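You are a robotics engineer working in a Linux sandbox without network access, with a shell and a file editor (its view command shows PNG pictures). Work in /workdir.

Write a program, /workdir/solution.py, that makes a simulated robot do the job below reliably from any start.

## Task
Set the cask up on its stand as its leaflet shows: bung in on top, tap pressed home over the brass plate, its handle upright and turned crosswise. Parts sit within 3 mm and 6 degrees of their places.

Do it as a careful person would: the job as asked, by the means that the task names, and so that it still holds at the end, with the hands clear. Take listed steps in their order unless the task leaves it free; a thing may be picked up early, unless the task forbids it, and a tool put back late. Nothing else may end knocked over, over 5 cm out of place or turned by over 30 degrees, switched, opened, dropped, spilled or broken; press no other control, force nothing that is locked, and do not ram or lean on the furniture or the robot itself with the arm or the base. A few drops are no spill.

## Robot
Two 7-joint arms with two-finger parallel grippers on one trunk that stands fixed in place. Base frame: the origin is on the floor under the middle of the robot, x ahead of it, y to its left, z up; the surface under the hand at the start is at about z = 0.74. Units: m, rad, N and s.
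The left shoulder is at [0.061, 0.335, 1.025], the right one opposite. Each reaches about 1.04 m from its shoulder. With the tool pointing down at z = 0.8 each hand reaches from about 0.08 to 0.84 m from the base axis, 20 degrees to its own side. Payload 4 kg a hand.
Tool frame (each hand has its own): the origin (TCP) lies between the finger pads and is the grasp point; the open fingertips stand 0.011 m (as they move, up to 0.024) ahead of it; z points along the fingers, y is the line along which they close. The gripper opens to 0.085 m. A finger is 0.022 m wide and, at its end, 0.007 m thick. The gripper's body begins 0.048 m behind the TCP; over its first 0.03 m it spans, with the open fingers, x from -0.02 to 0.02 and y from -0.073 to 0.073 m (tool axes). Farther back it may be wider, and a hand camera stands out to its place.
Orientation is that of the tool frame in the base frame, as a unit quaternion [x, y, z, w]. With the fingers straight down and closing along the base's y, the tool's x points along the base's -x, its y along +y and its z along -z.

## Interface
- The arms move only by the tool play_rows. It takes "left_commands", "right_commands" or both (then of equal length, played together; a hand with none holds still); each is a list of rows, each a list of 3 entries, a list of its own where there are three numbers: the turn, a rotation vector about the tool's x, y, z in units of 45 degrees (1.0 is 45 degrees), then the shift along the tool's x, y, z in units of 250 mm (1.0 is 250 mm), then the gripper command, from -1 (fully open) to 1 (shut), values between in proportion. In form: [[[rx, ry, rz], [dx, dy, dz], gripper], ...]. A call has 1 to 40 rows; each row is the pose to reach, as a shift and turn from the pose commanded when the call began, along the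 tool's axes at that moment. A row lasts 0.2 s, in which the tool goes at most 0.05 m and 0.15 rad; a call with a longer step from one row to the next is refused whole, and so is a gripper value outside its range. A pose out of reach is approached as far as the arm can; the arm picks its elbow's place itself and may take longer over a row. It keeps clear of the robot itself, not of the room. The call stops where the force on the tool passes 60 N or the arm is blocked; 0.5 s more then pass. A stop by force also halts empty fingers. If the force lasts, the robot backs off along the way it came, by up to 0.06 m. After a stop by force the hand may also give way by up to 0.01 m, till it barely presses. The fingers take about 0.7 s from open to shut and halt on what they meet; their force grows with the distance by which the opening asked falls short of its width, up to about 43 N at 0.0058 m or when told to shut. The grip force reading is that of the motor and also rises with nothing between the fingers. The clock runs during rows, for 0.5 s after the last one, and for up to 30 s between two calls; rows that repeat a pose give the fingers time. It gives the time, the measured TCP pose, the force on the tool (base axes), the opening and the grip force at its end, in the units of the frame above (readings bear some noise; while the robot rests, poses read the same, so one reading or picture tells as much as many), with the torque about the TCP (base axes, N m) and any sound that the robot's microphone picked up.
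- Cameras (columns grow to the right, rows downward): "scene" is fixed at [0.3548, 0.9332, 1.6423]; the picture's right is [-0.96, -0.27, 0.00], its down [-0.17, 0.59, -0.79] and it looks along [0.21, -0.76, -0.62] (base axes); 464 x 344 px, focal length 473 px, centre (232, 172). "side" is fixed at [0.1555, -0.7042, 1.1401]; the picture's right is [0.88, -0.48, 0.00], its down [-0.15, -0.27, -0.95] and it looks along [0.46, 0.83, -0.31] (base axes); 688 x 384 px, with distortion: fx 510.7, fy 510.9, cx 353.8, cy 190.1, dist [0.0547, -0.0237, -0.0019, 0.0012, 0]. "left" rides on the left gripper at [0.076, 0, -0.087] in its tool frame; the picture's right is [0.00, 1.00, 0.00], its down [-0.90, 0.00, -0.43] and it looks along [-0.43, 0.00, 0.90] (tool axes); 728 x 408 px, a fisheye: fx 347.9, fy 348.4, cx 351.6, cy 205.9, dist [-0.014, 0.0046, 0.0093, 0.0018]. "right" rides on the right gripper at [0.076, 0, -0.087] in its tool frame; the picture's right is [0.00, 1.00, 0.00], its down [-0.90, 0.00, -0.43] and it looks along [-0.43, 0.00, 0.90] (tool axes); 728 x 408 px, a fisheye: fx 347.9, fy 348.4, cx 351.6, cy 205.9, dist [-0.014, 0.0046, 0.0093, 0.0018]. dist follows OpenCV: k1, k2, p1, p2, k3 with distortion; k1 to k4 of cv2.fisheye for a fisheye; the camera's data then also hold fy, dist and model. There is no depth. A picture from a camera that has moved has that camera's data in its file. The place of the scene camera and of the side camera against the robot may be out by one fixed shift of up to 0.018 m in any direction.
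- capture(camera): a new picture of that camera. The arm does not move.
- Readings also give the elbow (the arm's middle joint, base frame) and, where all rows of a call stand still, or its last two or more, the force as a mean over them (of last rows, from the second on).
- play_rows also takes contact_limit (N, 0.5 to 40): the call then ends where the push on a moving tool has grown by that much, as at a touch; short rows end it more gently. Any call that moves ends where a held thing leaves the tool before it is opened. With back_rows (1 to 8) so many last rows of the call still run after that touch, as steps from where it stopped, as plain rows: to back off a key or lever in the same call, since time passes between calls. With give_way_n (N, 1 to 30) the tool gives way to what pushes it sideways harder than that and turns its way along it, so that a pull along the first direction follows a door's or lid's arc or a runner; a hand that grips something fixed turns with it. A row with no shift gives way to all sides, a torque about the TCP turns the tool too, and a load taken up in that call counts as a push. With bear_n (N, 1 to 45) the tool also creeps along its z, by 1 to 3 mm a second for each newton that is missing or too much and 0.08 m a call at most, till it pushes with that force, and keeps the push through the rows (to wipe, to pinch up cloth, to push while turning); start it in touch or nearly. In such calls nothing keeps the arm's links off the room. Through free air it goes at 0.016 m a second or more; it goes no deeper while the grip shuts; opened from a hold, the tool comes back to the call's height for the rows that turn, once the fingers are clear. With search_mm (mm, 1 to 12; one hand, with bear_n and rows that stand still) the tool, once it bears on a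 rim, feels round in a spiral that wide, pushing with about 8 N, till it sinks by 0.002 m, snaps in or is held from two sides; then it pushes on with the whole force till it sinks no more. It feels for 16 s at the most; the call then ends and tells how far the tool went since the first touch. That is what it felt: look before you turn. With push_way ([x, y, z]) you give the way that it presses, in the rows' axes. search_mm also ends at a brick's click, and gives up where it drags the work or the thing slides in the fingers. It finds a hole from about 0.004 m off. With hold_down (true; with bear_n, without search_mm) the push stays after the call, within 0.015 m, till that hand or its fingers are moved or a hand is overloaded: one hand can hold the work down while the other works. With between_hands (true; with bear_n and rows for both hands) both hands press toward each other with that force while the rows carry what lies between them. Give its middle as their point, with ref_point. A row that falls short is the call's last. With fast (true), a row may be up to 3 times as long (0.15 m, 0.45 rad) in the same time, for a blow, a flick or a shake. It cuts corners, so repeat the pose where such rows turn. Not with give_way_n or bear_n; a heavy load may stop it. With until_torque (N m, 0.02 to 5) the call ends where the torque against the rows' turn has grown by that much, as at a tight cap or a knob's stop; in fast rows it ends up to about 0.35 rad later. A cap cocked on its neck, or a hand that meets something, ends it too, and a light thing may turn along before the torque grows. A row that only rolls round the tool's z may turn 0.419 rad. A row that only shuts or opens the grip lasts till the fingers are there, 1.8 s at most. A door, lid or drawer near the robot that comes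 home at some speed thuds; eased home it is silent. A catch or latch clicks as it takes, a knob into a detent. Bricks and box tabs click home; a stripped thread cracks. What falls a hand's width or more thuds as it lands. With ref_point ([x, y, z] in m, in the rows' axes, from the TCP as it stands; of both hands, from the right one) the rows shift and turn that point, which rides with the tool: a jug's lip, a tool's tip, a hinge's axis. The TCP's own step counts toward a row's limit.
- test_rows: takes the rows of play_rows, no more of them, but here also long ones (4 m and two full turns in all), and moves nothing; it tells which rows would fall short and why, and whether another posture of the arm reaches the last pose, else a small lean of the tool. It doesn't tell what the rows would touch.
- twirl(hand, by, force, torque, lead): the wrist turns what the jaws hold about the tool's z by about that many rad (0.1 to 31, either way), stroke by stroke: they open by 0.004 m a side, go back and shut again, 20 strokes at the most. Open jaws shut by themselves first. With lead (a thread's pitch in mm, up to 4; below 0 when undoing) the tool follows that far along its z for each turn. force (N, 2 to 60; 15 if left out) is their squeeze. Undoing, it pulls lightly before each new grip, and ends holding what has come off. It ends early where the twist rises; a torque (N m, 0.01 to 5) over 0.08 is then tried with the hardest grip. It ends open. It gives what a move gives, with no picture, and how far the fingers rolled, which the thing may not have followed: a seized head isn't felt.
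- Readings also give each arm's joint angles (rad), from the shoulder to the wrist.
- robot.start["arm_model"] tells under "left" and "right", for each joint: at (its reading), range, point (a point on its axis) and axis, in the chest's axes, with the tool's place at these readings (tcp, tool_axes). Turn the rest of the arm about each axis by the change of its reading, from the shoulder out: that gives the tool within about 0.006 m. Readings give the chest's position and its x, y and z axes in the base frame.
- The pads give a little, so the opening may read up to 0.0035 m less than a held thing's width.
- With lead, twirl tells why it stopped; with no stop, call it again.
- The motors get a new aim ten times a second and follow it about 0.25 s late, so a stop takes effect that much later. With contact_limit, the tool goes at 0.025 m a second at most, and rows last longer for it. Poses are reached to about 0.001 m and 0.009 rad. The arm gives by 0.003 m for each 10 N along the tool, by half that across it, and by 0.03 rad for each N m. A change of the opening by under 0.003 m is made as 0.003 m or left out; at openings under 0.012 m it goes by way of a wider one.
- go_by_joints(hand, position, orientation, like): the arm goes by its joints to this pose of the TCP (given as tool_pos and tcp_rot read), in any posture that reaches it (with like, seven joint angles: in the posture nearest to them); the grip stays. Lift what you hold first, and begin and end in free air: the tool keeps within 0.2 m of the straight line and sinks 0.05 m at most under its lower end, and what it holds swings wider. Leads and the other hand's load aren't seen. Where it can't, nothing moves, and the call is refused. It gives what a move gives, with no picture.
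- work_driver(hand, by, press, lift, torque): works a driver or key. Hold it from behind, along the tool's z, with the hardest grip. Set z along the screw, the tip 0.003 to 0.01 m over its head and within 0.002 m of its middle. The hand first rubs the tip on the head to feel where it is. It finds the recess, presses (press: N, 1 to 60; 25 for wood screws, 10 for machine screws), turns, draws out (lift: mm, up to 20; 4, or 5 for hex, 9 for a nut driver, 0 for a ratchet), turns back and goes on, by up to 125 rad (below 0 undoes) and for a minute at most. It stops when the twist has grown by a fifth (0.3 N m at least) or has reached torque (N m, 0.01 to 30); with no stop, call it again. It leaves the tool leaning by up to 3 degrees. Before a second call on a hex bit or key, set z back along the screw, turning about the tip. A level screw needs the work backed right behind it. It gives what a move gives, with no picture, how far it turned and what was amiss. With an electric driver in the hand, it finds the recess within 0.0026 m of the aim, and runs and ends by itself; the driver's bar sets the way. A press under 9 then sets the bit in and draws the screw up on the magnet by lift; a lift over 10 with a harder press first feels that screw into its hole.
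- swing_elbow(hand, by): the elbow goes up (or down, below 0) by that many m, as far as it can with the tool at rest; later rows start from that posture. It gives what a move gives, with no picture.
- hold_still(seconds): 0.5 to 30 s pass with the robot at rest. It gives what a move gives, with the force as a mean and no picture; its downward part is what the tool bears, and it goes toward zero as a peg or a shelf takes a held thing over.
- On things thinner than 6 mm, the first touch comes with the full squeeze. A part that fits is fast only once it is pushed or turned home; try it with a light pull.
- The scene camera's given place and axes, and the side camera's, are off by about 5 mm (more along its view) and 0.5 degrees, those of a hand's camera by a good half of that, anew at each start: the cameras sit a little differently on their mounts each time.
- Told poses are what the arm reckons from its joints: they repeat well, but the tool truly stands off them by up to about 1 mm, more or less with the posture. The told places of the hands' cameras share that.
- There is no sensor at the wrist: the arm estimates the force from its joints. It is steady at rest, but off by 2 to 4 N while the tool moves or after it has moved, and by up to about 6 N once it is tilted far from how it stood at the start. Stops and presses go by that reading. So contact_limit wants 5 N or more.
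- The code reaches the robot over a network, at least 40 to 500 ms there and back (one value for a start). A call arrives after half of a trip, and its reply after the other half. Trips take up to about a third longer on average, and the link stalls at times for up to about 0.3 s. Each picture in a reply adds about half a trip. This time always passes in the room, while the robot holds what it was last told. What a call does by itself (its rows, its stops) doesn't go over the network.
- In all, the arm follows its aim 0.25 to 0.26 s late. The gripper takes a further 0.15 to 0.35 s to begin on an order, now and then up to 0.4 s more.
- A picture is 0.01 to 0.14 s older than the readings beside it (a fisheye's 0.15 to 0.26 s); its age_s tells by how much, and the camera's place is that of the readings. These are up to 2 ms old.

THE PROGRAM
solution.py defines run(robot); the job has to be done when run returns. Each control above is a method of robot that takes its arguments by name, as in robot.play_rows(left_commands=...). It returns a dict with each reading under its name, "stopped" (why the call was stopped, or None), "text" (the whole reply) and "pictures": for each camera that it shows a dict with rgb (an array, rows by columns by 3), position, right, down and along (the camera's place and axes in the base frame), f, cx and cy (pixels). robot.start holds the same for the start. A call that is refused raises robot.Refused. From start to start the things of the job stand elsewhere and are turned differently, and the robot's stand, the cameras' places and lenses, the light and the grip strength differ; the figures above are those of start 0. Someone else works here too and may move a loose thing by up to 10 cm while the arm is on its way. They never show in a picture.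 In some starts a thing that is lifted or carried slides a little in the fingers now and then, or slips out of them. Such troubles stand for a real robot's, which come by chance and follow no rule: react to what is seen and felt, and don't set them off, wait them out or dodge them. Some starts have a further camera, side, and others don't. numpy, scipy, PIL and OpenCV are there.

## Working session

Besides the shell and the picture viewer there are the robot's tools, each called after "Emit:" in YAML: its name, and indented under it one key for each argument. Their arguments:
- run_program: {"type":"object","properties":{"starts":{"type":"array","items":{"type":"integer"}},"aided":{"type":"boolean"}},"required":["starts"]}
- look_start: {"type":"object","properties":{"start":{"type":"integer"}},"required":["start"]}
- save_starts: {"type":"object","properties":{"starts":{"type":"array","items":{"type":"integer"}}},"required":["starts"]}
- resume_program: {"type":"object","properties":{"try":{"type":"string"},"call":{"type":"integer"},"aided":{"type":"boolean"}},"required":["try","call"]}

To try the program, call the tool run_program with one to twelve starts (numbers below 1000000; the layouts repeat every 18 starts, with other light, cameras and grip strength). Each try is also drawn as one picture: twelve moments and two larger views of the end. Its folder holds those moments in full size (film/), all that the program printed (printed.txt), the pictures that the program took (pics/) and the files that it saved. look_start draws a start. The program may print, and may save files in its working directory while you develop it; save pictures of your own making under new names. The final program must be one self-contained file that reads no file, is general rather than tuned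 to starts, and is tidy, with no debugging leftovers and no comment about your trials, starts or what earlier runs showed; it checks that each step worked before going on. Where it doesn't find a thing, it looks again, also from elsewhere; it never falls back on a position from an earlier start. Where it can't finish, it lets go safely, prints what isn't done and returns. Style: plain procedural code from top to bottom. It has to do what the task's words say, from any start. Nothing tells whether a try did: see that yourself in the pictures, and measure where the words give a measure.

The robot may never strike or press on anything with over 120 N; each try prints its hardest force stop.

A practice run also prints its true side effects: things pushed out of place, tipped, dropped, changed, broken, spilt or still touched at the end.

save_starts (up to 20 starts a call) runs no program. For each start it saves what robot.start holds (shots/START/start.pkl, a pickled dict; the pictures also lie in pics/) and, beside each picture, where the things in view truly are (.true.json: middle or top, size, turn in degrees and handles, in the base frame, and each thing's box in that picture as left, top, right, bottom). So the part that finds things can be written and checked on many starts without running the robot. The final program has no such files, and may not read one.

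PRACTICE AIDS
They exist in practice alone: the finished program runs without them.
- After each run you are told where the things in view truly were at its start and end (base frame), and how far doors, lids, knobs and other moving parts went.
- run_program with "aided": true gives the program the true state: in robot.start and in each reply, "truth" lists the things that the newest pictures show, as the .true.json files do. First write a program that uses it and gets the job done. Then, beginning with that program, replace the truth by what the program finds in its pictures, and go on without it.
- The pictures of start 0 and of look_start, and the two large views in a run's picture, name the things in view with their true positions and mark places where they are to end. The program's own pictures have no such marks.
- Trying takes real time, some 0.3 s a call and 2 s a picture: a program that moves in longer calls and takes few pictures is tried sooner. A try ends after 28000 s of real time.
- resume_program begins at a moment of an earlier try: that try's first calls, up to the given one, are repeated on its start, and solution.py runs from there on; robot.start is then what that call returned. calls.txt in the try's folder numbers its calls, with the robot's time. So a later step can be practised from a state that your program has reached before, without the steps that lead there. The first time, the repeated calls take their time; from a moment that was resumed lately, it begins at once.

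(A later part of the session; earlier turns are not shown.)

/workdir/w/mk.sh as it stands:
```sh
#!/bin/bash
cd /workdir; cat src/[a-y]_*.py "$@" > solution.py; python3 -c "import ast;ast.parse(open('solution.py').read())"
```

```bash
cd /workdir; cat src/i_fit.py
```

```text
# ---------------------------------------------------------------- fitting a part

# the points round its aim at which a part is tried in its hole, in mm
PROBES = [(0, 0), (0, 0)] + [(r * np.cos(a), r * np.sin(a)) for r, n in ((0.6, 6), (1.2, 6), (1.8, 8))
                             for a in np.arange(n) * 2 * np.pi / n]
# how a part is felt in: from what depth it is surely in its hole, the lag allowed, the aim past its place
FEEL = {'cradle': (0.0065, 0.004, 0.006), 'tap': (0.0095, 0.004, 0.006),
        'handle': (0.012, 0.0018, -0.0005), 'bung': (0.0045, 0.003, 0.002)}
RIM = 0.076    # the opening at which both fingers meet the cask's rim


def seat(name):
    """A part's place on what bears it."""
    host, place = STEPS[name]
    return world[host] @ place


def misfit(name):
    """How far a part is from its place, in m and degrees."""
    if name == 'bung':
        cosine = world[name][:3, 2] @ seat(name)[:3, 2]
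        return apart(world[name], seat(name))[0], np.degrees(np.arccos(np.clip(cosine, -1, 1)))
    return min((apart(world[name] @ twin, seat(name)) for twin in TWINS[kind(name)]), key=lambda off: off[1])


def is_seated(name):
    """Whether a part sits well within what is allowed; the cask is judged where the other parts join it."""
    off, angle = misfit(name)
    if name in snapped:
        return is_engaged(name)
    if name == 'cask':
        joints = vec((-0.088, 0, 0), (0, 0, 0), (0, 0, 0.03))
        off = np.linalg.norm(apply(world[name], joints) - apply(seat(name), joints), axis=1).max()
    if name == 'cask' and 'bung' in done:
        off = max(off, apart(world['bung'], seat(name) @ STEPS['bung'][1])[0] - 0.0002)
    if name == 'bung':
        off = max(off, world[name][2, 3] - seat(name)[2, 3] + 0.0012)
    ease = min(4, setbacks.count(name))
    return off < 0.002 + 0.00015 * ease and angle < 3.5 + 0.3 * ease


def is_engaged(name):
    """Whether a part sticks in its hole, wholly or in part."""
    axis, depth = ENTRY[kind(name)]
    offset = apply(inverse(seat(name)), world[name][:3, 3])
    return (-0.004 < -offset @ axis < depth - 0.002 and np.linalg.norm(np.cross(offset, axis)) < 0.004
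            and world[name][:3, :3] @ axis @ (seat(name)[:3, :3] @ axis) > 0.97)


def awaits_press(name):
    """Whether the tap or the bung sticks in its hole, turned as it should be, and is still to be pressed."""
    if name in done or not is_engaged(name):
        return False
    turned = abs((roll(inverse(seat(name)) @ world[name]) + 90) % 180 - 90)
    return name == 'bung' or name in snapped or turned < 2.6 + 0.3 * min(4, setbacks.count(name))


def measure_in_place(views, name):
    """Measures a part that should be in its hole; it cannot be deeper in than its place."""
    world[name], axis = seat(name), ENTRY[kind(name)][0]
    about = np.abs(axis) * (name in ('tap', 'handle'))
    confirm(views, name, np.diag(np.r_[0.0007 + 0.0025 * np.abs(axis), 0.015 + 0.09 * about]))
    beyond = apply(inverse(seat(name)), world[name][:3, 3]) @ axis
    world[name] = shift(-max(0, beyond) * seat(name)[:3, :3] @ axis) @ world[name]


def tick_off(name):
    done[name] = inverse(world[STEPS[name][0]]) @ world[name]


def check_seat(name):
    """Ticks a part's step off if it sits right, and takes it back if not."""
    tick_off(name)
    if not is_seated(name):
        del done[name]
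        raise Trouble('the %s does not sit right' % name)


def inspect():
    """Looks at the cask from three sides, and takes back the step of a part that is off."""
    views = look_round(world['cask'][:3, 3] - 0.04 * world['cask'][:3, 0], 0.24)
    confirm(views, 'plinth', loose(2, 0.5, 0.1, 1))
    confirm(views, 'cask', loose(3, 0.5, 2, 1))
    fitted = [name for name in ('tap', 'handle', 'bung') if name in done]
    for name in fitted:
        measure_in_place(views, name)
    if 'bung' in fitted:    # it hides its hole, so the cask's roll shows in where it stands
        aside = apply(inverse(world['cask']), world['bung'][:3, 3])[1]
        world['cask'] = world['cask'] @ turn(X, -np.degrees(aside / 0.054))
    for name in fitted + ['cask']:
        check_seat(name)


def entering(hand, twin, out, aside=(0, 0)):
    """The tool pose at which the held part is that far out of its place, and aside (mm) of its line."""
    name, grasp, _ = held[hand]
    axis = ENTRY[kind(name)][0]
    offset = -out * axis + (aside[0] * Y + aside[1] * np.cross(axis, Y)) / 1000
    return seat(name) @ shift(offset) @ twin @ inverse(grasp)


def overlooking(hand, pose):
    """A pose above and beside the given one, from which the fingers do not hide what lies under that."""
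    forward = -unit(pose[:3, 0] * (1, 1, 0))
    return drawn_in(hand, shift(0.06 * forward + 0.035 * SIDE[hand] * np.cross(Z, forward) + 0.08 * Z) @ pose)


def stand_by(hand):
    """Brings the other hand to where it sees the held part from the side. Returns whether it got there."""
    helper, target = other(hand), world[held[hand][0]][:3, 3]
    across = (wrist_yaw(hand, aim[hand]) * SIDE[helper] + 45) % 180 - 45
    asked[helper] = 0.02
    for yaw, tilt, away in product((np.clip(across, 5, 95), 50), (30, 20), (0.2, 0.24)):
        pose = turn(Z, yaw * SIDE[helper]) @ turn(X, -tilt * SIDE[helper]) @ DOWN
        sight = unit(vec(-0.25, -0.7 * SIDE[helper], 1))
        pose = placed(pose, target - apply(pose, vec(0.076, 0, -0.087) + away * sight))
        if room_for(helper, pose) > 0.015:
            way = route(helper, aim[helper], pose)
            if reachable(helper, way, 0.012):
                move(helper, *way)
                return True
    return False


def side_view(hand, host):
    """A picture by the other hand, its place corrected so that it shows the host where this hand saw it."""
    view, known = look(other(hand)), world[host]
    seen = refit([view], host, loose(2, 2, 0.05, 0.05))
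    view['told'] = shift(known[:3, 3] - world[host][:3, 3]) @ view['told']
    world[host] = known
    return [view] if seen else []


def line_up(hand, twin):
    """Brings the held part before its hole and measures both, each from two places."""
    name = held[hand][0]
    host, depth = STEPS[name][0], ENTRY[kind(name)][1]
    travel(hand, overlooking(hand, entering(hand, twin, depth + 0.014)), pace=0.025)
    views = [look(hand)]
    confirm(views, host, loose(3, 1, 1, 2))
    check_grip(hand, views)
    near = entering(hand, twin, depth + 0.014)
    move(hand, *ascent(hand, near, aim[hand][2, 3])[::-1], near, pace=0.015)
    beside = stand_by(hand)
    views.append(look(hand))
    confirm(views, host, loose(2, 1.5, 1, 1))
    check_grip(hand, views[1:] + (side_view(hand, host) if beside else []))
    if snugness(entering(hand, twin, 0), width(hand) + 0.004, [name]) == np.inf:
        raise Trouble('the %s has slid too far in the fingers' % name)


def feel_in(hand, twin, probes):
    """Tries the held part in its hole at one point after another. Returns whether it went in."""
    name = held[hand][0]
    (axis, depth), (sure, lag, past) = ENTRY[kind(name)], FEEL[kind(name)]
    way = seat(name)[:3, :3] @ axis
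    for aside in probes:
        start = entering(hand, twin, depth + 0.003, aside)
        move(hand, start, pace=0.005)
        settle(hand, start, 0.00025)
        if advance(hand, way, 0.003 + depth + past, lag) > 0.003 + sure:
            return True
        move(hand, shift(-0.002 * way) @ start, pace=0.005)
    return False


def back_stop(hand, push=0):
    """Sets a hand's open fingers behind the cask's far rim, braced for that push."""
    frame = level(world['cask']) @ shift(0.075, 0, 0)
    way, asked[hand] = frame[:3, 0], RIM
    for tilt, lean in product((35, 45, 25, 55), (8, 4, 0)):
        pose = frame @ turn(X, -tilt * SIDE[hand]) @ turn(Y, lean) @ DOWN @ shift(-0.011, 0, -0.014)
        behind = shift(0.012 * way) @ pose
        above = route(hand, aim[hand], behind @ shift(0, 0, -0.07))
        if reachable(hand, above + [shift(0.003 * way) @ behind, pose], 0.008):
            move(hand, *above)
            move(hand, behind, pace=0.015)
            if push:
                brace(hand, push * way)
            move(hand, shift(0.004 * way) @ pose, pace=0.008)
            advance(hand, -way, 0.005, 0.002)
            return
    raise Trouble('the %s hand cannot get behind the cask' % hand)


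def withdraw(helper):
    """Takes the hand away from behind the cask, its fingers first drawn in off the rim."""
    jaws(helper, RIM - 0.016)
    move(helper, shift(0.012 * world['cask'][:3, 0]) @ tool(helper), pace=0.006)
    move(helper, aim[helper] @ shift(0, 0, -0.07))
    park(helper)


def insert(hand, twin):
    """Brings the held part into its hole, with the other hand behind the cask if it is the tap."""
    name = held[hand][0]
    snapped.discard(name)
    lift(hand)
    for probes in (PROBES[:4], PROBES[:8], PROBES[8:14], PROBES[14:]):
        line_up(hand, twin)
        if name == 'tap':
            back_stop(other(hand))
        if feel_in(hand, twin, probes):
            return
        if name == 'tap':
            withdraw(other(hand))
        park(other(hand))
        move(hand, entering(hand, twin, ENTRY[kind(name)][1] + 0.014), pace=0.01)
    raise Trouble('the %s does not go into its hole' % name)


def set_right(hand, twin):
    """Turns a held part that is in its hole already to its place, and feels it home."""
    name = held[hand][0]
    axis = ENTRY[kind(name)][0]
    way = seat(name)[:3, :3] @ axis
    if name == 'tap':
        back_stop(other(hand))
    twist = difference(world[name], seat(name) @ twin)
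    turned = nudged(world[name], np.r_[0, 0, 0, (twist[3:] @ way) * way]) @ inverse(held[hand][1])
    drive({hand: [nudged(aim[hand], difference(tool(hand), turned))]}, pace=0.005)
    _, lag, past = FEEL[name]
    advance(hand, way, max(0.001, twist[:3] @ way + past), lag)


def roll_upright(hand):
    """Rolls the cask in its cradles by the held bung, which sticks in its hole, till that is on top.

    The cradles' play takes the bung the last of the way.
    """
    upright = level(world['cask'])
    _, aside, up = apply(inverse(upright), world['bung'][:3, 3])
    change = upright @ turn(X, 0.8 * np.degrees(np.arctan2(aside, up))) @ inverse(upright)
    settle(hand, change @ tool(hand), 0.0004)
    world['cask'] = upright


def fit_part(name):
    """Takes a part and puts it into its place, or sets it right where it is in its hole already."""
    host, engaged = STEPS[name][0], name in ('tap', 'handle') and is_engaged(name)
    goals = [seat(name) @ twin for twin in TWINS[kind(name)]]
    if engaged:
        goals = [min(goals, key=lambda goal: apart(goal, world[name])[1])]
    plan = choose_grasp(name, goals, 90 if kind(name) == 'cradle' else 5)
    if not plan and engaged:
        doubted.update((host, name))
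        raise Trouble('there is no way to take the %s' % name)
    if not plan:
        set_aside(name)
        return
    hand, twin = plan[0], inverse(seat(name)) @ plan[4]
    pick(name, *plan[:4])
    (set_right if engaged else insert)(hand, twin)
    if name == 'bung':
        roll_upright(hand)
    drive({hand: [tool(hand)]}, pace=0.003)
    if name == 'tap':
        withdraw(other(hand))
    park(other(hand))
    views = [let_go(hand)]
    above = ascent(hand, aim[hand], aim[hand][2, 3] + 0.03)
    move(hand, *above, overlooking(hand, shift(0, 0, -0.04) @ aim[hand]), pace=0.025)
    views.append(look(hand))
    for thing in ['plinth'] + ['cask'] * ('cask' in done) + ['tap'] * (name == 'handle'):
        confirm(views, thing, loose(2, 0.5, 0.1 if thing == 'plinth' else 2, 1))
    measure_in_place(views, name)
    if name not in PRESSED:
        check_seat(name)
    elif not awaits_press(name):
        raise Trouble('the %s is not well in its hole' % name)


# ---------------------------------------------------------------- pressing home

def onward(hand, anchor, way, step):
    """The next aim of a pressing hand: a step further along the way, and back toward the anchor's line."""
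    twist = 0.7 * difference(tool(hand), anchor)
    twist[:3] += (step - twist[:3] @ way) * way
    return nudged(aim[hand], twist)


def close_in(anchors, step):
    """Moves both hands a step toward each other, and together toward the cask's place. Returns how far off it was."""
    way = level(world['cask'])[:3, 0]
    off = (apply(seat('cask'), -0.0172 * X) - (tool('left')[:3, 3] + tool('right')[:3, 3]) / 2) @ way
    drive({hand: [onward(hand, anchors[hand], way, np.clip(0.6 * off, -0.001, 0.001) - step * side)]
           for hand, side in SIDE.items()}, pace=0.001)
    return abs(off)


def squeeze_tap():
    """Closes both hands in on the tap and the cask till the tap snaps or they can no more, and eases off."""
    way = level(world['cask'])[:3, 0]
    anchors = {hand: tool(hand) for hand in SIDE}
    for step in range(45):
        yielding = close_in(anchors, 0.002) > 0.004 and step > 8
        slipped = (tool('left')[:3, 3] - tool('right')[:3, 3]) @ way < 0.195
        if 'tap' in snapped or now['stopped'] and not lost_touch() or yielding or slipped or squeeze() > 48:
            break
    drive({hand: [shift(-0.002 * side * way) @ tool(hand)] for hand, side in SIDE.items()}, pace=0.003)
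    for _ in range(0 if slipped else 8):
        if close_in(anchors, 0) < 0.001:
            break
    drive({hand: [tool(hand)] for hand in SIDE}, pace=0.003)


def reach_for_tap():
    """Brings the right hand's shut fingers before the tap. Returns the pose in which they would touch it.

    One corner of the fingertips leads and meets the middle of the tap's end, so that the push cannot twist it.
    """
    frame = placed(level(world['cask']), apply(world['tap'], -0.029 * X))
    corner = turn(Y, -5) @ DOWN @ turn(Z, 5) @ shift(0.011, -0.007, -finger_reach(0))
    asked['right'] = 0
    for spin, tilt in product((180, 0), np.roll((20, 12, 45, 28), -(setbacks.count('tap') // 2))):
        pose = frame @ turn(X, tilt) @ corner @ turn(Z, spin)
        before = shift(-0.012 * frame[:3, 0]) @ pose
        above = route('right', aim['right'], before @ shift(0, 0, -0.06))
        if reachable('right', above + [before, pose]):
            move('right', *above)
            move('right', before, pace=0.015)
            if brace('right', -45 * frame[:3, 0]) < 10 + 0.3 * setbacks.count('tap'):
                return pose
    raise Trouble('the right hand cannot get before the tap')


def press_tap():
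    """Presses the tap home with the right hand's shut fingers while the left holds the cask against it."""
    way = level(world['cask'])[:3, 0]
    doubted.update(('cask', 'tap'))
    pose = reach_for_tap()
    back_stop('left', 45)
    settle('right', shift(-0.004 * way) @ pose, 0.0005)
    advance('right', way, 0.012, 0.003)
    squeeze_tap()
    move('right', shift(-0.012 * way) @ tool('right'), pace=0.006)
    withdraw('left')
    move('right', aim['right'] @ shift(0, 0, -0.07))
    park('right')
    world['cask'] = placed(world['cask'], seat('cask')[:3, 3])
    if 'tap' not in snapped and setbacks.count('tap') < 10:
        raise Trouble('the tap has not snapped home')
    doubted.difference_update(('cask', 'tap'))


def press_bung():
    """Presses the bung home with a hand's shut fingers."""
    hand = min(SIDE, key=lambda h: apart(aim[h], world['bung'])[0])
    top = apply(world['bung'], 0.0148 * Z)
    pose = shift(top + finger_reach(0) * Z) @ turn(Z, 20 * SIDE[hand]) @ DOWN
    asked[hand] = 0
    doubted.add('bung')
    park(other(hand))
    travel(hand, shift(0, 0, 0.03) @ pose)
    move(hand, shift(0, 0, 0.004) @ pose, pace=0.01)
    anchor, enough = tool(hand), force(hand)[2] + (44 if 'bung' in setbacks else 32)
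    for _ in range(18):
        if not drive({hand: [onward(hand, anchor, -Z, 0.003)]}, pace=0.0015) or force(hand)[2] > enough:
            break
    move(hand, tool(hand), shift(0, 0, 0.04) @ pose, pace=0.006)
    world['bung'] = seat('bung')
    doubted.discard('bung')
    tick_off('bung')
```

```bash
cd /workdir; cat src/j_cask.py src/k_main.py
```

```text
# ---------------------------------------------------------------- carrying the cask

def level(pose):
    """The cask's pose without its roll."""
    return placed(turn(Z, heading(pose)), pose[:3, 3])


def roll(pose):
    return np.degrees(np.arctan2(pose[2, 1], pose[2, 2]))


def cupping(frame, away):
    """The poses of both hands under the cask's flanks, that far from its axis."""
    return {hand: frame @ shift(0, side * away, -0.006) @ turn(X, -37 * side) @ turn(Z, 90 * side) @ DOWN
            for hand, side in SIDE.items()}


def shifted(change, poses):
    return {hand: change @ pose for hand, pose in poses.items()}


def move_both(*stages, pace=0.04):
    """Moves both hands in step. Where the cask slips between them, they press again and go on."""
    for _ in range(5):
        pressing = {hand: aim[hand][:3, 3] - tool(hand)[:3, 3] for hand in SIDE}
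        if drive({hand: [stage[hand] for stage in stages] for hand in SIDE}, pace):
            return
        stopped, slipped = now['stopped'], lost_touch()
        drive({hand: [shift(pressing[hand]) @ aim[hand]] for hand in SIDE}, 0.005)
        if not slipped:
            break
    raise Trouble('the arms were stopped: %s' % stopped)


def squeeze():
    """How hard the hands press toward each other."""
    return (force('left') - force('right')) @ unit(tool('left')[:3, 3] - tool('right')[:3, 3]) / 2


def even_out(frame, tighter=0.0):
    """Corrects both aims till the hands stand evenly about the frame, or closes them in by tighter."""
    across = frame[:3, 1]
    errors = {hand: pose[:3, 3] - tool(hand)[:3, 3] for hand, pose in cupping(frame, 0).items()}
    common = 0 if tighter else (errors['left'] + errors['right']) @ across / 2
    move_both({hand: shift(errors[hand] + (common - side * tighter - errors[hand] @ across) * across) @ aim[hand]
               for hand, side in SIDE.items()}, pace=0.003)


def cupping_frame():
    """The lowest frame in which both hands have room under the cask; None after clearing a part away."""
    spin = np.clip(roll(world['cask']) / 2, -18, 18) if misfit('cask')[0] < 0.015 else 0
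    options = []
    for higher, along in product((0, 0.005), (0, 0.004, -0.004)):
        frame = level(world['cask']) @ turn(X, spin) @ shift(along, 0, higher)
        rooms = [gaps(shift(0, 0, up) @ pose, 0.036, ['cask'])
                 for pose in cupping(frame, 0.081).values() for up in (0, 0.03)]
        for name in STEPS:
            if name not in done and min(room.get(name, 1) for room in rooms) < 0.004:
                set_aside(name)
                return None
        least = min(0.002, *[gap for room in rooms for gap in room.values()])
        options.append((least - 0.1 * higher - 0.1 * abs(along), frame))
    return max(options, key=lambda option: option[0])[1]


def cup_cask(frame):
    """Takes the cask between both hands. Returns the frame in which they hold it."""
    asked.update(left=0.036, right=0.036)
    planned = world['cask']
    above = shifted(shift(0, 0, 0.08), cupping(frame, 0.085))
    ways = {hand: route(hand, aim[hand], above[hand]) for hand in SIDE}
    if not all(reachable(hand, ways[hand] + [cupping(frame, 0.06)[hand]], -np.inf) for hand in SIDE):
        raise Trouble('the cask lies beyond the reach of a hand')
    move_both(*[{hand: ways[hand][k] for hand in SIDE} for k in range(len(ways['left']))])
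    views = [look(hand) for hand in SIDE]
    confirm(views, 'cask', loose(3, 1, 5, 3))
    for view in views:
        check_neighbours(view, 'cask')
    if apart(level(planned), level(world['cask']))[0] > 0.005:
        raise Trouble('the cask lies a little otherwise than planned')
    frame, planned = level(world['cask']) @ inverse(level(planned)) @ frame, world['cask']
    move_both(shifted(shift(0, 0, 0.05), cupping(frame, 0.083)), cupping(frame, 0.081), pace=0.02)
    confirm([look(hand) for hand in SIDE], 'cask', loose(1, 0.5, 0.1, 0.3))
    if apart(planned, world['cask'])[0] > 0.004:
        raise Trouble('the cask has moved')
    idle = squeeze()
    move_both(cupping(frame, 0.073), pace=0.003)
    for _ in range(9):
        even_out(frame, 0.003)
        if squeeze() - idle > 14:
            return frame
    doubted.add('cask')
    raise Trouble('the hands did not meet the cask')


def bear(frame, change, pace=0.007):
    """Moves the cask and the frame in which the hands hold it. Returns the new frame and pictures from there."""
    move_both(shifted(change, aim), pace=pace)
    even_out(change @ frame)
    world['cask'] = change @ world['cask']
    views = [look(hand) for hand in SIDE]
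    refit(views, 'cask', loose(3, 4, 2, 2))
    if squeeze() < 6:
        doubted.add('cask')
        raise Trouble('the cask has slipped out of the hands')
    return change @ frame, views


def toward_seat(frame, gap):
    """The change that brings the borne cask that high over its place, rolled upright as far as the hands can."""
    lead = 0 if 'tap' in done else 0.6    # the hand that backs it against the tap's push rolls it a little
    spin = np.clip(roll(frame) - roll(world['cask']) + lead, -18, 18) - roll(frame)
    return shift(0, 0, gap) @ level(seat('cask')) @ turn(X, spin) @ inverse(level(world['cask']))


def lay_down():
    """Lowers the cask till the hands no longer bear it, and takes them away."""
    middle = world['cask'][:3, 3]
    floor = seat('cask')[2, 3] if misfit('cask')[0] < 0.05 else ground(middle[None])[0] + RESTS['cask'][0][1]
    borne = force('left')[2] + force('right')[2]
    for _ in np.arange(floor - 0.003, middle[2], 0.002):
        move_both(shifted(shift(0, 0, -0.002), aim), pace=0.002)
        if force('left')[2] + force('right')[2] - borne > 7:
            break
    world['cask'] = placed(world['cask'], (*middle[:2], floor))
    across = unit((tool('left')[:3, 3] - tool('right')[:3, 3]) * (1, 1, 0))
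    for away in (0.0005, 0.011):
        move_both({hand: shift(side * away * across) @ tool(hand) for hand, side in SIDE.items()}, pace=0.004)
    move_both({hand: shift(0.004 * side * across + 0.07 * Z) @ aim[hand] for hand, side in SIDE.items()}, pace=0.02)


def carry_cask():
    """Lifts the cask with both hands and lays it into the cradles, bung hole up."""
    frame = cupping_frame()
    if frame is None:
        return
    gap = 0.036 if misfit('cask')[0] > 0.015 else 0.008
    frame = cup_cask(frame)
    try:
        frame, views = bear(frame, shift(0, 0, seat('cask')[2, 3] + gap - world['cask'][2, 3]))
        for gap in (gap, 0.007, 0.004):
            frame, views = bear(frame, toward_seat(frame, gap), 0.007 if gap > 0.01 else 0.004)
            refit(views, 'plinth', loose(3, 0.5, 0.1, 1))
    finally:
        if squeeze() > 6:
            lay_down()
    views = [look(hand) for hand in SIDE]
    confirm(views, 'cask', loose(2, 1, 4, 1))
    confirm(views, 'plinth', loose(2, 0.5, 0.1, 1))
    check_seat('cask')


# ---------------------------------------------------------------- the job

def back_off():
    """Frees both hands from whatever they were doing. A part stays held only where it hangs free."""
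    for hand in SIDE:
        if hand in held:
            name, _, span = held[hand]
            jaws(hand, 0)
            if abs(width(hand) - span) > 0.004 or is_engaged(name):
                doubted.add(held.pop(hand)[0])
        if hand not in held and asked[hand] == 0:
            jaws(hand, min(WIDE, width(hand) + 0.009))
        elif asked[hand] == RIM:
            jaws(hand, RIM - 0.016)
        if tool(hand)[2, 3] < 0.95:
            drive({hand: [tool(hand) @ shift(0, 0, -0.04)]}, pace=0.01)
        off, angle = apart(aim[hand], tool(hand))
        if off > 0.003 or angle > 1.2:    # in free air a hand stands where the robot last sent it
            aim[hand] = tool(hand)


def find_in_place(views, name):
    """Looks for a part in its place, where it may stand out or be turned. Returns whether it is there."""
    axis, outs = (X, np.arange(-0.04, 0.041, 0.008)) if name == 'cask' else (ENTRY[kind(name)][0], (0, 0.008))
    best = 0, world[name]
    for out, angle in product(outs, range(0, 180, 20) if name in ('tap', 'handle') else (0,)):
        world[name] = seat(name) @ shift(-out * axis) @ turn(axis, angle)
        best = max(best, (fit(views, {name: loose(2, 3, 4, 6)}, (9, 6, 4, 2, 2))[name], world[name]),
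                   key=lambda result: result[0])
    world[name] = best[1]
    return refit(views, name, loose(1, 1, 3, 2), 0.7)


def review(name):
    """Finds a part again whose place is in doubt: in its place, where it was, or elsewhere."""
    if name not in world:
        find(name)
        return
    last = world[name]
    views = look_round(vec(*last[:2, 3], min(last[2, 3], 0.8)), 0.28)
    if name in STEPS and np.linalg.norm(last[:3, 3] - seat(name)[:3, 3]) < 0.08:
        for host in ('plinth', 'cask', 'tap'):
            if host != name and (host == 'plinth' or host in done):
                refit(views, host, loose(5, 1, 0.1 if host == 'plinth' else 3, 3))
        if find_in_place(views, name):
            if not is_seated(name):
                done.pop(name, None)
            return
    done.pop(name, None)
    if SIZE[kind(name)] < 0.08 and search(views, name, last[:3, 3] - 0.03, last[:3, 3] + 0.03) > 0.8:
        return
    world[name] = last
    if not refit(views, name, loose(3, 1, 2, 4), 0.72) or overlap(name) > 0.004:
        find(name, views, last[:3, 3])


def next_step():
    """Does what is due. Returns whether the whole job was seen to be done."""
    for hand in SIDE:
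        if hand not in held:
            park(hand)
    if not all(name in world or name in doubted for name in STEPS):
        survey()
    for name, (host, _) in STEPS.items():
        if name in done and name != 'cask':
            world[name] = world[host] @ done[name]
    for name in ('plinth', *STEPS):
        if name in doubted:
            review(name)
            doubted.discard(name)
    for hand in list(held):
        put_away(hand)
    waiting = [name for name in STEPS if name not in done]
    strays = [name for name in waiting[1:] if name != 'cask' and not is_engaged(name)
              and ground(world[name][None, :3, 3])[0] > TABLE + 0.02]
    if strays:
        set_aside(strays[0])
    elif not waiting:
        inspect()
        return True
    elif awaits_press('tap'):
        if 'tap' not in snapped:
            press_tap()
        tick_off('tap')
        inspect()
    elif awaits_press('bung'):
        press_bung()
    elif waiting[0] == 'cask':
        carry_cask()
    else:
        fit_part(waiting[0])
    return False


def attempt(action, *arguments):
    """Returns what an action returns; after a trouble, it frees the hands and returns None."""
    try:
        return action(*arguments)
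    except Exception as trouble:
        print('Setback:', trouble)
        setbacks.append(due())
    with suppress(robot.Refused):
        back_off()
    return None


def run(interface):
    global robot
    robot = interface
    note(robot.start)
    for hand in SIDE:
        bias[hand], mount[hand], asked[hand] = np.zeros(3), np.eye(4), WIDE
        aim[hand] = tool(hand)
    for _ in range(60):
        finished = attempt(next_step)
        if finished or setbacks.count(due()) > 13:
            break
    for hand in list(held):
        attempt(put_away, hand)
    for hand in SIDE:
        attempt(park, hand)
    left_over = [name for name in STEPS if name not in done] + ['last check'] * (not finished)
    if 'tap' in done and 'tap' not in snapped:
        left_over.append('pressing the tap till it snaps')
    print('Not done: ' + ', '.join(left_over) if left_over else 'The cask is set up.')
```

```bash
cd /workdir; cp -r src src_060; w/mk.sh; awk 'length>120' solution.py; wc -l solution.py; grep -n "open(\|pickle\|truth\|import " solution.py; python3 -m pyflakes solution.py 2>/dev/null | head
```

```text
2047 solution.py
7:from contextlib import suppress
8:from functools import cache
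9:import heapq
10:from itertools import product
12:import cv2
13:import numpy as np
14:from scipy.linalg import block_diag
15:from scipy.spatial.transform import Rotation
```

Emit:
run_program:
  starts: [100,101,102,103,104,105,106,107,108,109,110,111]

```text
start 100: the program ran to its end; ended at 603 s after 416 calls; force stops 0; side effects: none; picture: runs/061_start100/film.png
truly, at the start (base frame, m): cask cradle middle [0.589, -0.05, 0.781], turned -90.0 degrees; cask cradle middle [0.664, -0.05, 0.781], turned -90.0 degrees; small oak cask middle [0.559, 0.37, 0.803], turned -90.0 degrees; tap handle middle [0.572, -0.169, 0.775], turned 127.0 degrees; wooden bung middle [0.436, -0.174, 0.765], turned 91.0 degrees; wooden cask tap middle [0.47, -0.01, 0.761], turned -90.0 degrees; cask plinth middle [0.559, 0.15, 0.759], turned -90.0 degrees; cask work board middle [0.559, 0.15, 0.756], turned -90.0 degrees
truly, at the end (base frame, m): cask cradle middle [0.549, 0.151, 0.786], turned -90.0 degrees; cask cradle middle [0.629, 0.151, 0.786], turned -90.0 degrees; small oak cask middle [0.589, 0.151, 0.848], turned -90.0 degrees; tap handle middle [0.502, 0.15, 0.852], turned -90.0 degrees; wooden bung middle [0.589, 0.151, 0.902], turned -123.0 degrees; wooden cask tap middle [0.511, 0.151, 0.848], turned -90.0 degrees; cask plinth middle [0.559, 0.151, 0.759], turned -90.0 degrees; cask work board middle [0.559, 0.15, 0.756], turned -90.0 degrees
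The cask is set up.

start 101: the program ran to its end; ended at 880 s after 569 calls; force stops 0; side effects: none; picture: runs/061_start101/film.png
truly, at the start (base frame, m): cask cradle middle [0.439, -0.2, 0.781], turned -90.0 degrees; cask cradle middle [0.514, -0.2, 0.781], turned -90.0 degrees; small oak cask middle [0.409, 0.22, 0.803], turned -90.0 degrees; tap handle middle [0.456, -0.345, 0.775], turned 94.0 degrees; wooden bung middle [0.553, -0.231, 0.765], turned 73.0 degrees; wooden cask tap middle [0.32, -0.16, 0.761], turned -90.0 degrees; cask plinth middle [0.409, 0.0, 0.759], turned -90.0 degrees; cask work board middle [0.409, 0.0, 0.756], turned -90.0 degrees; cask leaflet middle [0.718, -0.095, 0.873], turned -84.0 degrees
truly, at the end (base frame, m): cask cradle middle [0.398, 0.001, 0.786], turned -90.0 degrees; cask cradle middle [0.478, 0.001, 0.786], turned 90.0 degrees; small oak cask middle [0.438, 0.001, 0.848], turned -90.0 degrees; tap handle middle [0.35, -0.001, 0.852], turned -88.0 degrees; wooden bung middle [0.438, 0.001, 0.902], turned 118.0 degrees; wooden cask tap middle [0.36, 0.0, 0.848], turned -90.0 degrees; cask leaflet middle [0.718, -0.095, 0.873], turned -84.0 degrees; sealed tea tin middle [0.454, 0.745, 0.751], turned -90.0 degrees
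Setback: the right arm was stopped: stopped in row 1 (right hand): the held thing left the tool; the commanded pose is now the measured one
Setback: the right arm was stopped: stopped in row 4 (right hand): the held thing left the tool; the commanded pose is now the measured one
Setback: the first cradle is not where it was
The cask is set up.

start 102: the program ran to its end; ended at 688 s after 498 calls; force stops 0; side effects: none; picture: runs/061_start102/film.png
truly, at the start (base frame, m): cask cradle middle [0.489, -0.1, 0.781], turned -90.0 degrees; cask cradle middle [0.564, -0.1, 0.781], turned -90.0 degrees; small oak cask middle [0.459, 0.32, 0.803], turned -90.0 degrees; tap handle middle [0.329, -0.17, 0.775], turned 121.0 degrees; wooden bung middle [0.381, -0.01, 0.765], turned -136.0 degrees; wooden cask tap middle [0.37, -0.06, 0.761], turned -90.0 degrees; cask plinth middle [0.459, 0.1, 0.759], turned -90.0 degrees; cask work board middle [0.459, 0.1, 0.756], turned -90.0 degrees; cask leaflet middle [0.81, 0.075, 0.873], turned -86.0 degrees
truly, at the end (base frame, m): cask cradle middle [0.449, 0.1, 0.786], turned -90.0 degrees; cask cradle middle [0.529, 0.1, 0.786], turned -90.0 degrees; small oak cask middle [0.49, 0.1, 0.848], turned -90.0 degrees; tap handle middle [0.403, 0.1, 0.852], turned -90.0 degrees; wooden bung middle [0.49, 0.1, 0.902], turned -93.0 degrees; wooden cask tap middle [0.412, 0.1, 0.848], turned -90.0 degrees; cask plinth middle [0.459, 0.1, 0.759], turned -90.0 degrees
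Setback: the left arm was stopped: a pose is out of reach
Setback: the right arm was stopped: stopped in row 7 (right hand): the held thing left the tool; the commanded pose is now the measured one
The cask is set up.

start 103: the program ran to its end; ended at 689 s after 480 calls; force stops 0; side effects: none; picture: runs/061_start103/film.png
truly, at the start (base frame, m): cask cradle middle [0.589, -0.15, 0.781], turned -90.0 degrees; cask cradle middle [0.664, -0.15, 0.781], turned -90.0 degrees; small oak cask middle [0.559, 0.27, 0.803], turned -90.0 degrees; tap handle middle [0.629, -0.234, 0.775], turned -56.0 degrees; wooden bung middle [0.664, -0.056, 0.765], turned 64.0 degrees; wooden cask tap middle [0.47, -0.11, 0.761], turned -90.0 degrees; cask plinth middle [0.559, 0.05, 0.759], turned -90.0 degrees; cask work board middle [0.559, 0.05, 0.756], turned -90.0 degrees
truly, at the end (base frame, m): cask cradle middle [0.549, 0.052, 0.786], turned -90.0 degrees; cask cradle middle [0.629, 0.052, 0.786], turned -90.0 degrees; small oak cask middle [0.588, 0.052, 0.848], turned -90.0 degrees; tap handle middle [0.501, 0.052, 0.852], turned 90.0 degrees; wooden bung middle [0.588, 0.052, 0.902], turned -71.0 degrees; wooden cask tap middle [0.51, 0.052, 0.848], turned -90.0 degrees
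Setback: the cask does not sit right
The cask is set up.

start 104: the program ran to its end; ended at 781 s after 417 calls; force stops 0; side effects: none; picture: runs/061_start104/film.png
truly, at the start (base frame, m): cask cradle middle [0.589, -0.05, 0.781], turned -90.0 degrees; cask cradle middle [0.664, -0.05, 0.781], turned -90.0 degrees; small oak cask middle [0.559, 0.37, 0.803], turned -90.0 degrees; tap handle middle [0.415, 0.026, 0.775], turned 164.0 degrees; wooden bung middle [0.444, -0.203, 0.765], turned 86.0 degrees; wooden cask tap middle [0.47, -0.01, 0.761], turned -90.0 degrees; cask plinth middle [0.559, 0.15, 0.759], turned -90.0 degrees; cask work board middle [0.559, 0.15, 0.756], turned -90.0 degrees
truly, at the end (base frame, m): cask cradle middle [0.547, 0.151, 0.786], turned -90.0 degrees; cask cradle middle [0.628, 0.151, 0.786], turned -90.0 degrees; small oak cask middle [0.587, 0.151, 0.848], turned -90.0 degrees; tap handle middle [0.5, 0.151, 0.852], turned -90.0 degrees; wooden bung middle [0.588, 0.151, 0.902], turned -94.0 degrees; wooden cask tap middle [0.509, 0.151, 0.848], turned -90.0 degrees; cask plinth middle [0.558, 0.151, 0.759], turned -90.0 degrees; cask work board middle [0.559, 0.15, 0.756], turned -90.0 degrees
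The cask is set up.

start 105: the program ran to its end; ended at 1284 s after 871 calls; force stops 0; side effects: none; picture: runs/061_start105/film.png
truly, at the start (base frame, m): cask cradle middle [0.539, -0.15, 0.781], turned -90.0 degrees; cask cradle middle [0.614, -0.15, 0.781], turned -90.0 degrees; small oak cask middle [0.509, 0.27, 0.803], turned -90.0 degrees; tap handle middle [0.431, 0.149, 0.775], turned 13.0 degrees; wooden bung middle [0.364, -0.293, 0.765], turned 118.0 degrees; wooden cask tap middle [0.42, -0.11, 0.761], turned -90.0 degrees; cask plinth middle [0.509, 0.05, 0.759], turned -90.0 degrees; cask work board middle [0.509, 0.05, 0.756], turned -90.0 degrees; cask leaflet middle [0.856, -0.012, 0.873], turned -88.0 degrees
truly, at the end (base frame, m): cask cradle middle [0.499, 0.052, 0.786], turned -90.0 degrees; cask cradle middle [0.579, 0.052, 0.786], turned -90.0 degrees; small oak cask middle [0.538, 0.052, 0.848], turned -90.0 degrees; tap handle middle [0.451, 0.052, 0.852], turned 89.0 degrees; wooden bung middle [0.539, 0.051, 0.902], turned 162.0 degrees; wooden cask tap middle [0.46, 0.052, 0.848], turned -90.0 degrees
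Setback: the right arm was stopped: stopped in row 4 (right hand): the held thing left the tool; the commanded pose is now the measured one
Setback: the right arm was stopped: stopped in row 8 (right hand): the held thing left the tool; the commanded pose is now the measured one
Setback: the handle is not where it was
Setback: the handle is not where it was
Setback: the handle is nowhere to be seen
Setback: the cask does not sit right
Setback: the cask does not sit right
The cask is set up.

start 106: the program ran to its end; ended at 758 s after 544 calls; force stops 0; side effects: none; picture: runs/061_start106/film.png
truly, at the start (base frame, m): cask cradle middle [0.539, -0.2, 0.781], turned -90.0 degrees; cask cradle middle [0.614, -0.2, 0.781], turned -90.0 degrees; small oak cask middle [0.509, 0.22, 0.803], turned -90.0 degrees; tap handle middle [0.401, -0.093, 0.775], turned -176.0 degrees; wooden bung middle [0.36, 0.019, 0.765], turned -85.0 degrees; wooden cask tap middle [0.42, -0.16, 0.761], turned -90.0 degrees; cask plinth middle [0.509, 0.0, 0.759], turned -90.0 degrees; cask work board middle [0.509, 0.0, 0.756], turned -90.0 degrees; cask leaflet middle [0.843, -0.055, 0.873], turned -94.0 degrees
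truly, at the end (base frame, m): cask cradle middle [0.499, 0.001, 0.786], turned -90.0 degrees; cask cradle middle [0.579, 0.001, 0.786], turned -90.0 degrees; small oak cask middle [0.539, 0.001, 0.848], turned -90.0 degrees; tap handle middle [0.452, 0.001, 0.852], turned -90.0 degrees; wooden bung middle [0.539, 0.003, 0.902], turned -41.0 degrees; wooden cask tap middle [0.461, 0.001, 0.848], turned -90.0 degrees; chocolate carton middle [0.434, 0.745, 0.75], turned -90.0 degrees
Setback: the cask does not sit right
Setback: the cask does not sit right
The cask is set up.

start 107: the program ran to its end; ended at 674 s after 489 calls; force stops 0; side effects: none; picture: runs/061_start107/film.png
truly, at the start (base frame, m): cask cradle middle [0.589, -0.05, 0.781], turned -90.0 degrees; cask cradle middle [0.664, -0.05, 0.781], turned -90.0 degrees; small oak cask middle [0.559, 0.37, 0.803], turned -90.0 degrees; tap handle middle [0.494, -0.227, 0.775], turned 125.0 degrees; wooden bung middle [0.545, -0.129, 0.765], turned 125.0 degrees; wooden cask tap middle [0.47, -0.01, 0.761], turned -90.0 degrees; cask plinth middle [0.559, 0.15, 0.759], turned -90.0 degrees; cask work board middle [0.559, 0.15, 0.756], turned -90.0 degrees; cask leaflet middle [0.852, 0.051, 0.873], turned -92.0 degrees
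truly, at the end (base frame, m): cask cradle middle [0.549, 0.152, 0.786], turned -90.0 degrees; cask cradle middle [0.63, 0.152, 0.786], turned -90.0 degrees; small oak cask middle [0.59, 0.152, 0.848], turned -90.0 degrees; tap handle middle [0.503, 0.152, 0.852], turned 89.0 degrees; wooden bung middle [0.59, 0.15, 0.901], turned 170.0 degrees; wooden cask tap middle [0.512, 0.152, 0.848], turned -90.0 degrees; cask plinth middle [0.559, 0.152, 0.759], turned -90.0 degrees; cask work board middle [0.559, 0.15, 0.756], turned -90.0 degrees
Setback: the tap is not well in its hole
Setback: the right arm was stopped: stopped in row 19 (right hand): the held thing left the tool; the commanded pose is now the measured one
The cask is set up.

start 108: the program ran to its end; ended at 640 s after 441 calls; force stops 0; side effects: none; picture: runs/061_start108/film.png
truly, at the start (base frame, m): cask cradle middle [0.589, -0.2, 0.781], turned -90.0 degrees; cask cradle middle [0.664, -0.2, 0.781], turned -90.0 degrees; small oak cask middle [0.559, 0.22, 0.803], turned -90.0 degrees; tap handle middle [0.421, 0.03, 0.775], turned -105.0 degrees; wooden bung middle [0.603, -0.286, 0.765], turned 48.0 degrees; wooden cask tap middle [0.47, -0.16, 0.761], turned -90.0 degrees; cask plinth middle [0.559, 0.0, 0.759], turned -90.0 degrees; cask work board middle [0.559, 0.0, 0.756], turned -90.0 degrees
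truly, at the end (base frame, m): cask cradle middle [0.55, 0.002, 0.786], turned -90.0 degrees; cask cradle middle [0.63, 0.002, 0.786], turned -90.0 degrees; small oak cask middle [0.59, 0.002, 0.848], turned -90.0 degrees; tap handle middle [0.503, 0.002, 0.852], turned -91.0 degrees; wooden bung middle [0.59, 0.002, 0.902], turned 93.0 degrees; wooden cask tap middle [0.512, 0.002, 0.848], turned -90.0 degrees; chocolate carton middle [0.484, 0.745, 0.75], turned -90.0 degrees
The cask is set up.

start 109: the program ran to its end; ended at 687 s after 494 calls; force stops 0; side effects: none; picture: runs/061_start109/film.png
truly, at the start (base frame, m): cask cradle middle [0.489, -0.2, 0.781], turned -90.0 degrees; cask cradle middle [0.564, -0.2, 0.781], turned -90.0 degrees; small oak cask middle [0.459, 0.22, 0.803], turned -90.0 degrees; tap handle middle [0.478, -0.32, 0.775], turned -168.0 degrees; wooden bung middle [0.472, -0.116, 0.765], turned -151.0 degrees; wooden cask tap middle [0.37, -0.16, 0.761], turned -90.0 degrees; cask plinth middle [0.459, 0.0, 0.759], turned -90.0 degrees; cask work board middle [0.459, 0.0, 0.756], turned -90.0 degrees; cask leaflet middle [0.775, 0.044, 0.873], turned -82.0 degrees
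truly, at the end (base frame, m): cask cradle middle [0.449, 0.0, 0.786], turned -90.0 degrees; cask cradle middle [0.529, 0.0, 0.786], turned -90.0 degrees; small oak cask middle [0.489, 0.0, 0.848], turned -90.0 degrees; tap handle middle [0.402, 0.0, 0.852], turned -91.0 degrees; wooden bung middle [0.49, 0.001, 0.902], turned -107.0 degrees; wooden cask tap middle [0.411, 0.0, 0.848], turned -90.0 degrees; sealed tea tin middle [0.504, 0.745, 0.751], turned -90.0 degrees; chocolate carton middle [0.384, 0.745, 0.75], turned -90.0 degrees; cask plinth middle [0.458, 0.0, 0.759], turned -90.0 degrees
Setback: the cask does not sit right
The cask is set up.

start 110: the program ran to its end; ended at 596 s after 430 calls; force stops 0; side effects: none; picture: runs/061_start110/film.png
truly, at the start (base frame, m): cask cradle middle [0.489, -0.15, 0.781], turned -90.0 degrees; cask cradle middle [0.564, -0.15, 0.781], turned -90.0 degrees; small oak cask middle [0.459, 0.27, 0.803], turned -90.0 degrees; tap handle middle [0.397, -0.345, 0.765], turned 135.0 degrees; wooden bung middle [0.446, -0.26, 0.765], turned 144.0 degrees; wooden cask tap middle [0.37, -0.11, 0.761], turned -90.0 degrees; cask plinth middle [0.459, 0.05, 0.759], turned -90.0 degrees; cask work board middle [0.459, 0.05, 0.756], turned -90.0 degrees; cask leaflet middle [0.748, 0.17, 0.873], turned -91.0 degrees
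truly, at the end (base frame, m): cask cradle middle [0.447, 0.051, 0.786], turned -90.0 degrees; cask cradle middle [0.527, 0.05, 0.786], turned -90.0 degrees; small oak cask middle [0.486, 0.051, 0.848], turned -90.0 degrees; tap handle middle [0.398, 0.051, 0.852], turned -90.0 degrees; wooden bung middle [0.485, 0.051, 0.902], turned -172.0 degrees; wooden cask tap middle [0.408, 0.051, 0.848], turned -90.0 degrees
The cask is set up.

start 111: the program ran to its end; ended at 600 s after 443 calls; force stops 0; side effects: none; picture: runs/061_start111/film.png
truly, at the start (base frame, m): cask cradle middle [0.539, -0.15, 0.781], turned -90.0 degrees; cask cradle middle [0.614, -0.15, 0.781], turned -90.0 degrees; small oak cask middle [0.509, 0.27, 0.803], turned -90.0 degrees; tap handle middle [0.543, -0.302, 0.775], turned -5.0 degrees; wooden bung middle [0.596, -0.27, 0.765], turned 85.0 degrees; wooden cask tap middle [0.42, -0.11, 0.761], turned -90.0 degrees; cask plinth middle [0.509, 0.05, 0.759], turned -90.0 degrees; cask work board middle [0.509, 0.05, 0.756], turned -90.0 degrees
truly, at the end (base frame, m): cask cradle middle [0.499, 0.051, 0.786], turned -90.0 degrees; cask cradle middle [0.579, 0.051, 0.786], turned -90.0 degrees; small oak cask middle [0.54, 0.051, 0.848], turned -90.0 degrees; tap handle middle [0.453, 0.051, 0.852], turned 90.0 degrees; wooden bung middle [0.54, 0.051, 0.902], turned 131.0 degrees; wooden cask tap middle [0.462, 0.051, 0.848], turned -90.0 degrees
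Setback: the tap is not where it was
The cask is set up.
```

View /workdir/runs/061_start110/film.png

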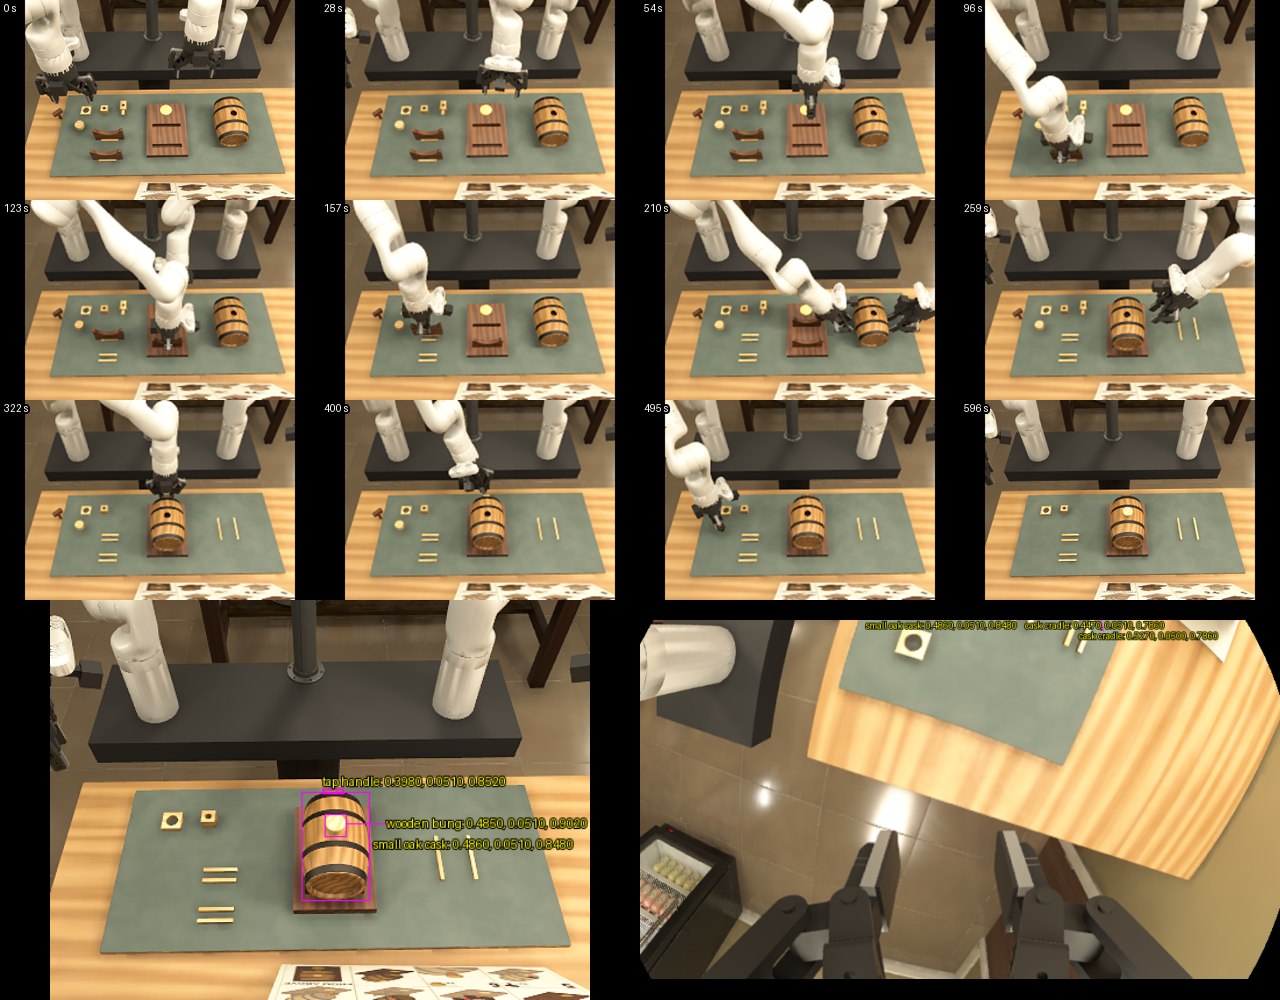

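```bash
cd /workdir; ls runs/061_start110 runs/061_start110/film; ls runs/061_start110/pics | tail -4; for s in 100 101 102 103 104 105 106 107 108 109 110 111; do echo $s $(grep -c -i "snap" runs/061_start$s/calls.txt) $(grep -c -i "thud" runs/061_start$s/calls.txt); done; tail -3 runs/061_start110/calls.txt
```

```text
runs/061_start110:
calls.txt
film
film.png
pics
printed.txt
solution.py

runs/061_start110/film:
00_0s.png
01_28s.png
02_54s.png
03_96s.png
04_123s.png
05_157s.png
06_210s.png
07_259s.png
08_322s.png
09_400s.png
10_495s.png
11_596s.png
469_right.json
469_right.png
473_right.json
473_right.png
100 0 0
101 0 0
102 0 0
103 0 0
104 0 0
105 0 0
106 0 0
107 0 0
108 0 0
109 0 0
110 0 0
111 0 0
428 590.8 s hold_still
429 590.9 s capture
430 596.1 s play_rows
```

```bash
cd /workdir; cat > w/ends.py <<'E'
import sys,glob,cv2,numpy as np
tiles=[]
for d in sorted(glob.glob('runs/%s_start*'%sys.argv[1])):
    p=sorted(glob.glob(d+'/pics/*.png'),key=lambda s:int(s.split('/')[-1].split('_')[0]))[-3:]
    row=[cv2.imread(x)[20:260,232:472] for x in p]
    row=[cv2.resize(x,(200,200),interpolation=cv2.INTER_AREA) for x in row]
    t=np.hstack(row); cv2.putText(t,d.split('start')[1],(4,18),0,0.6,(0,0,255),2); tiles.append(t)
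while len(tiles)%2: tiles.append(0*tiles[0])
cv2.imwrite('/tmp/ends.png',np.vstack([np.hstack(tiles[i:i+2]) for i in range(0,len(tiles),2)]))
E
python3 w/ends.py 061
```

```text
(no output)
```

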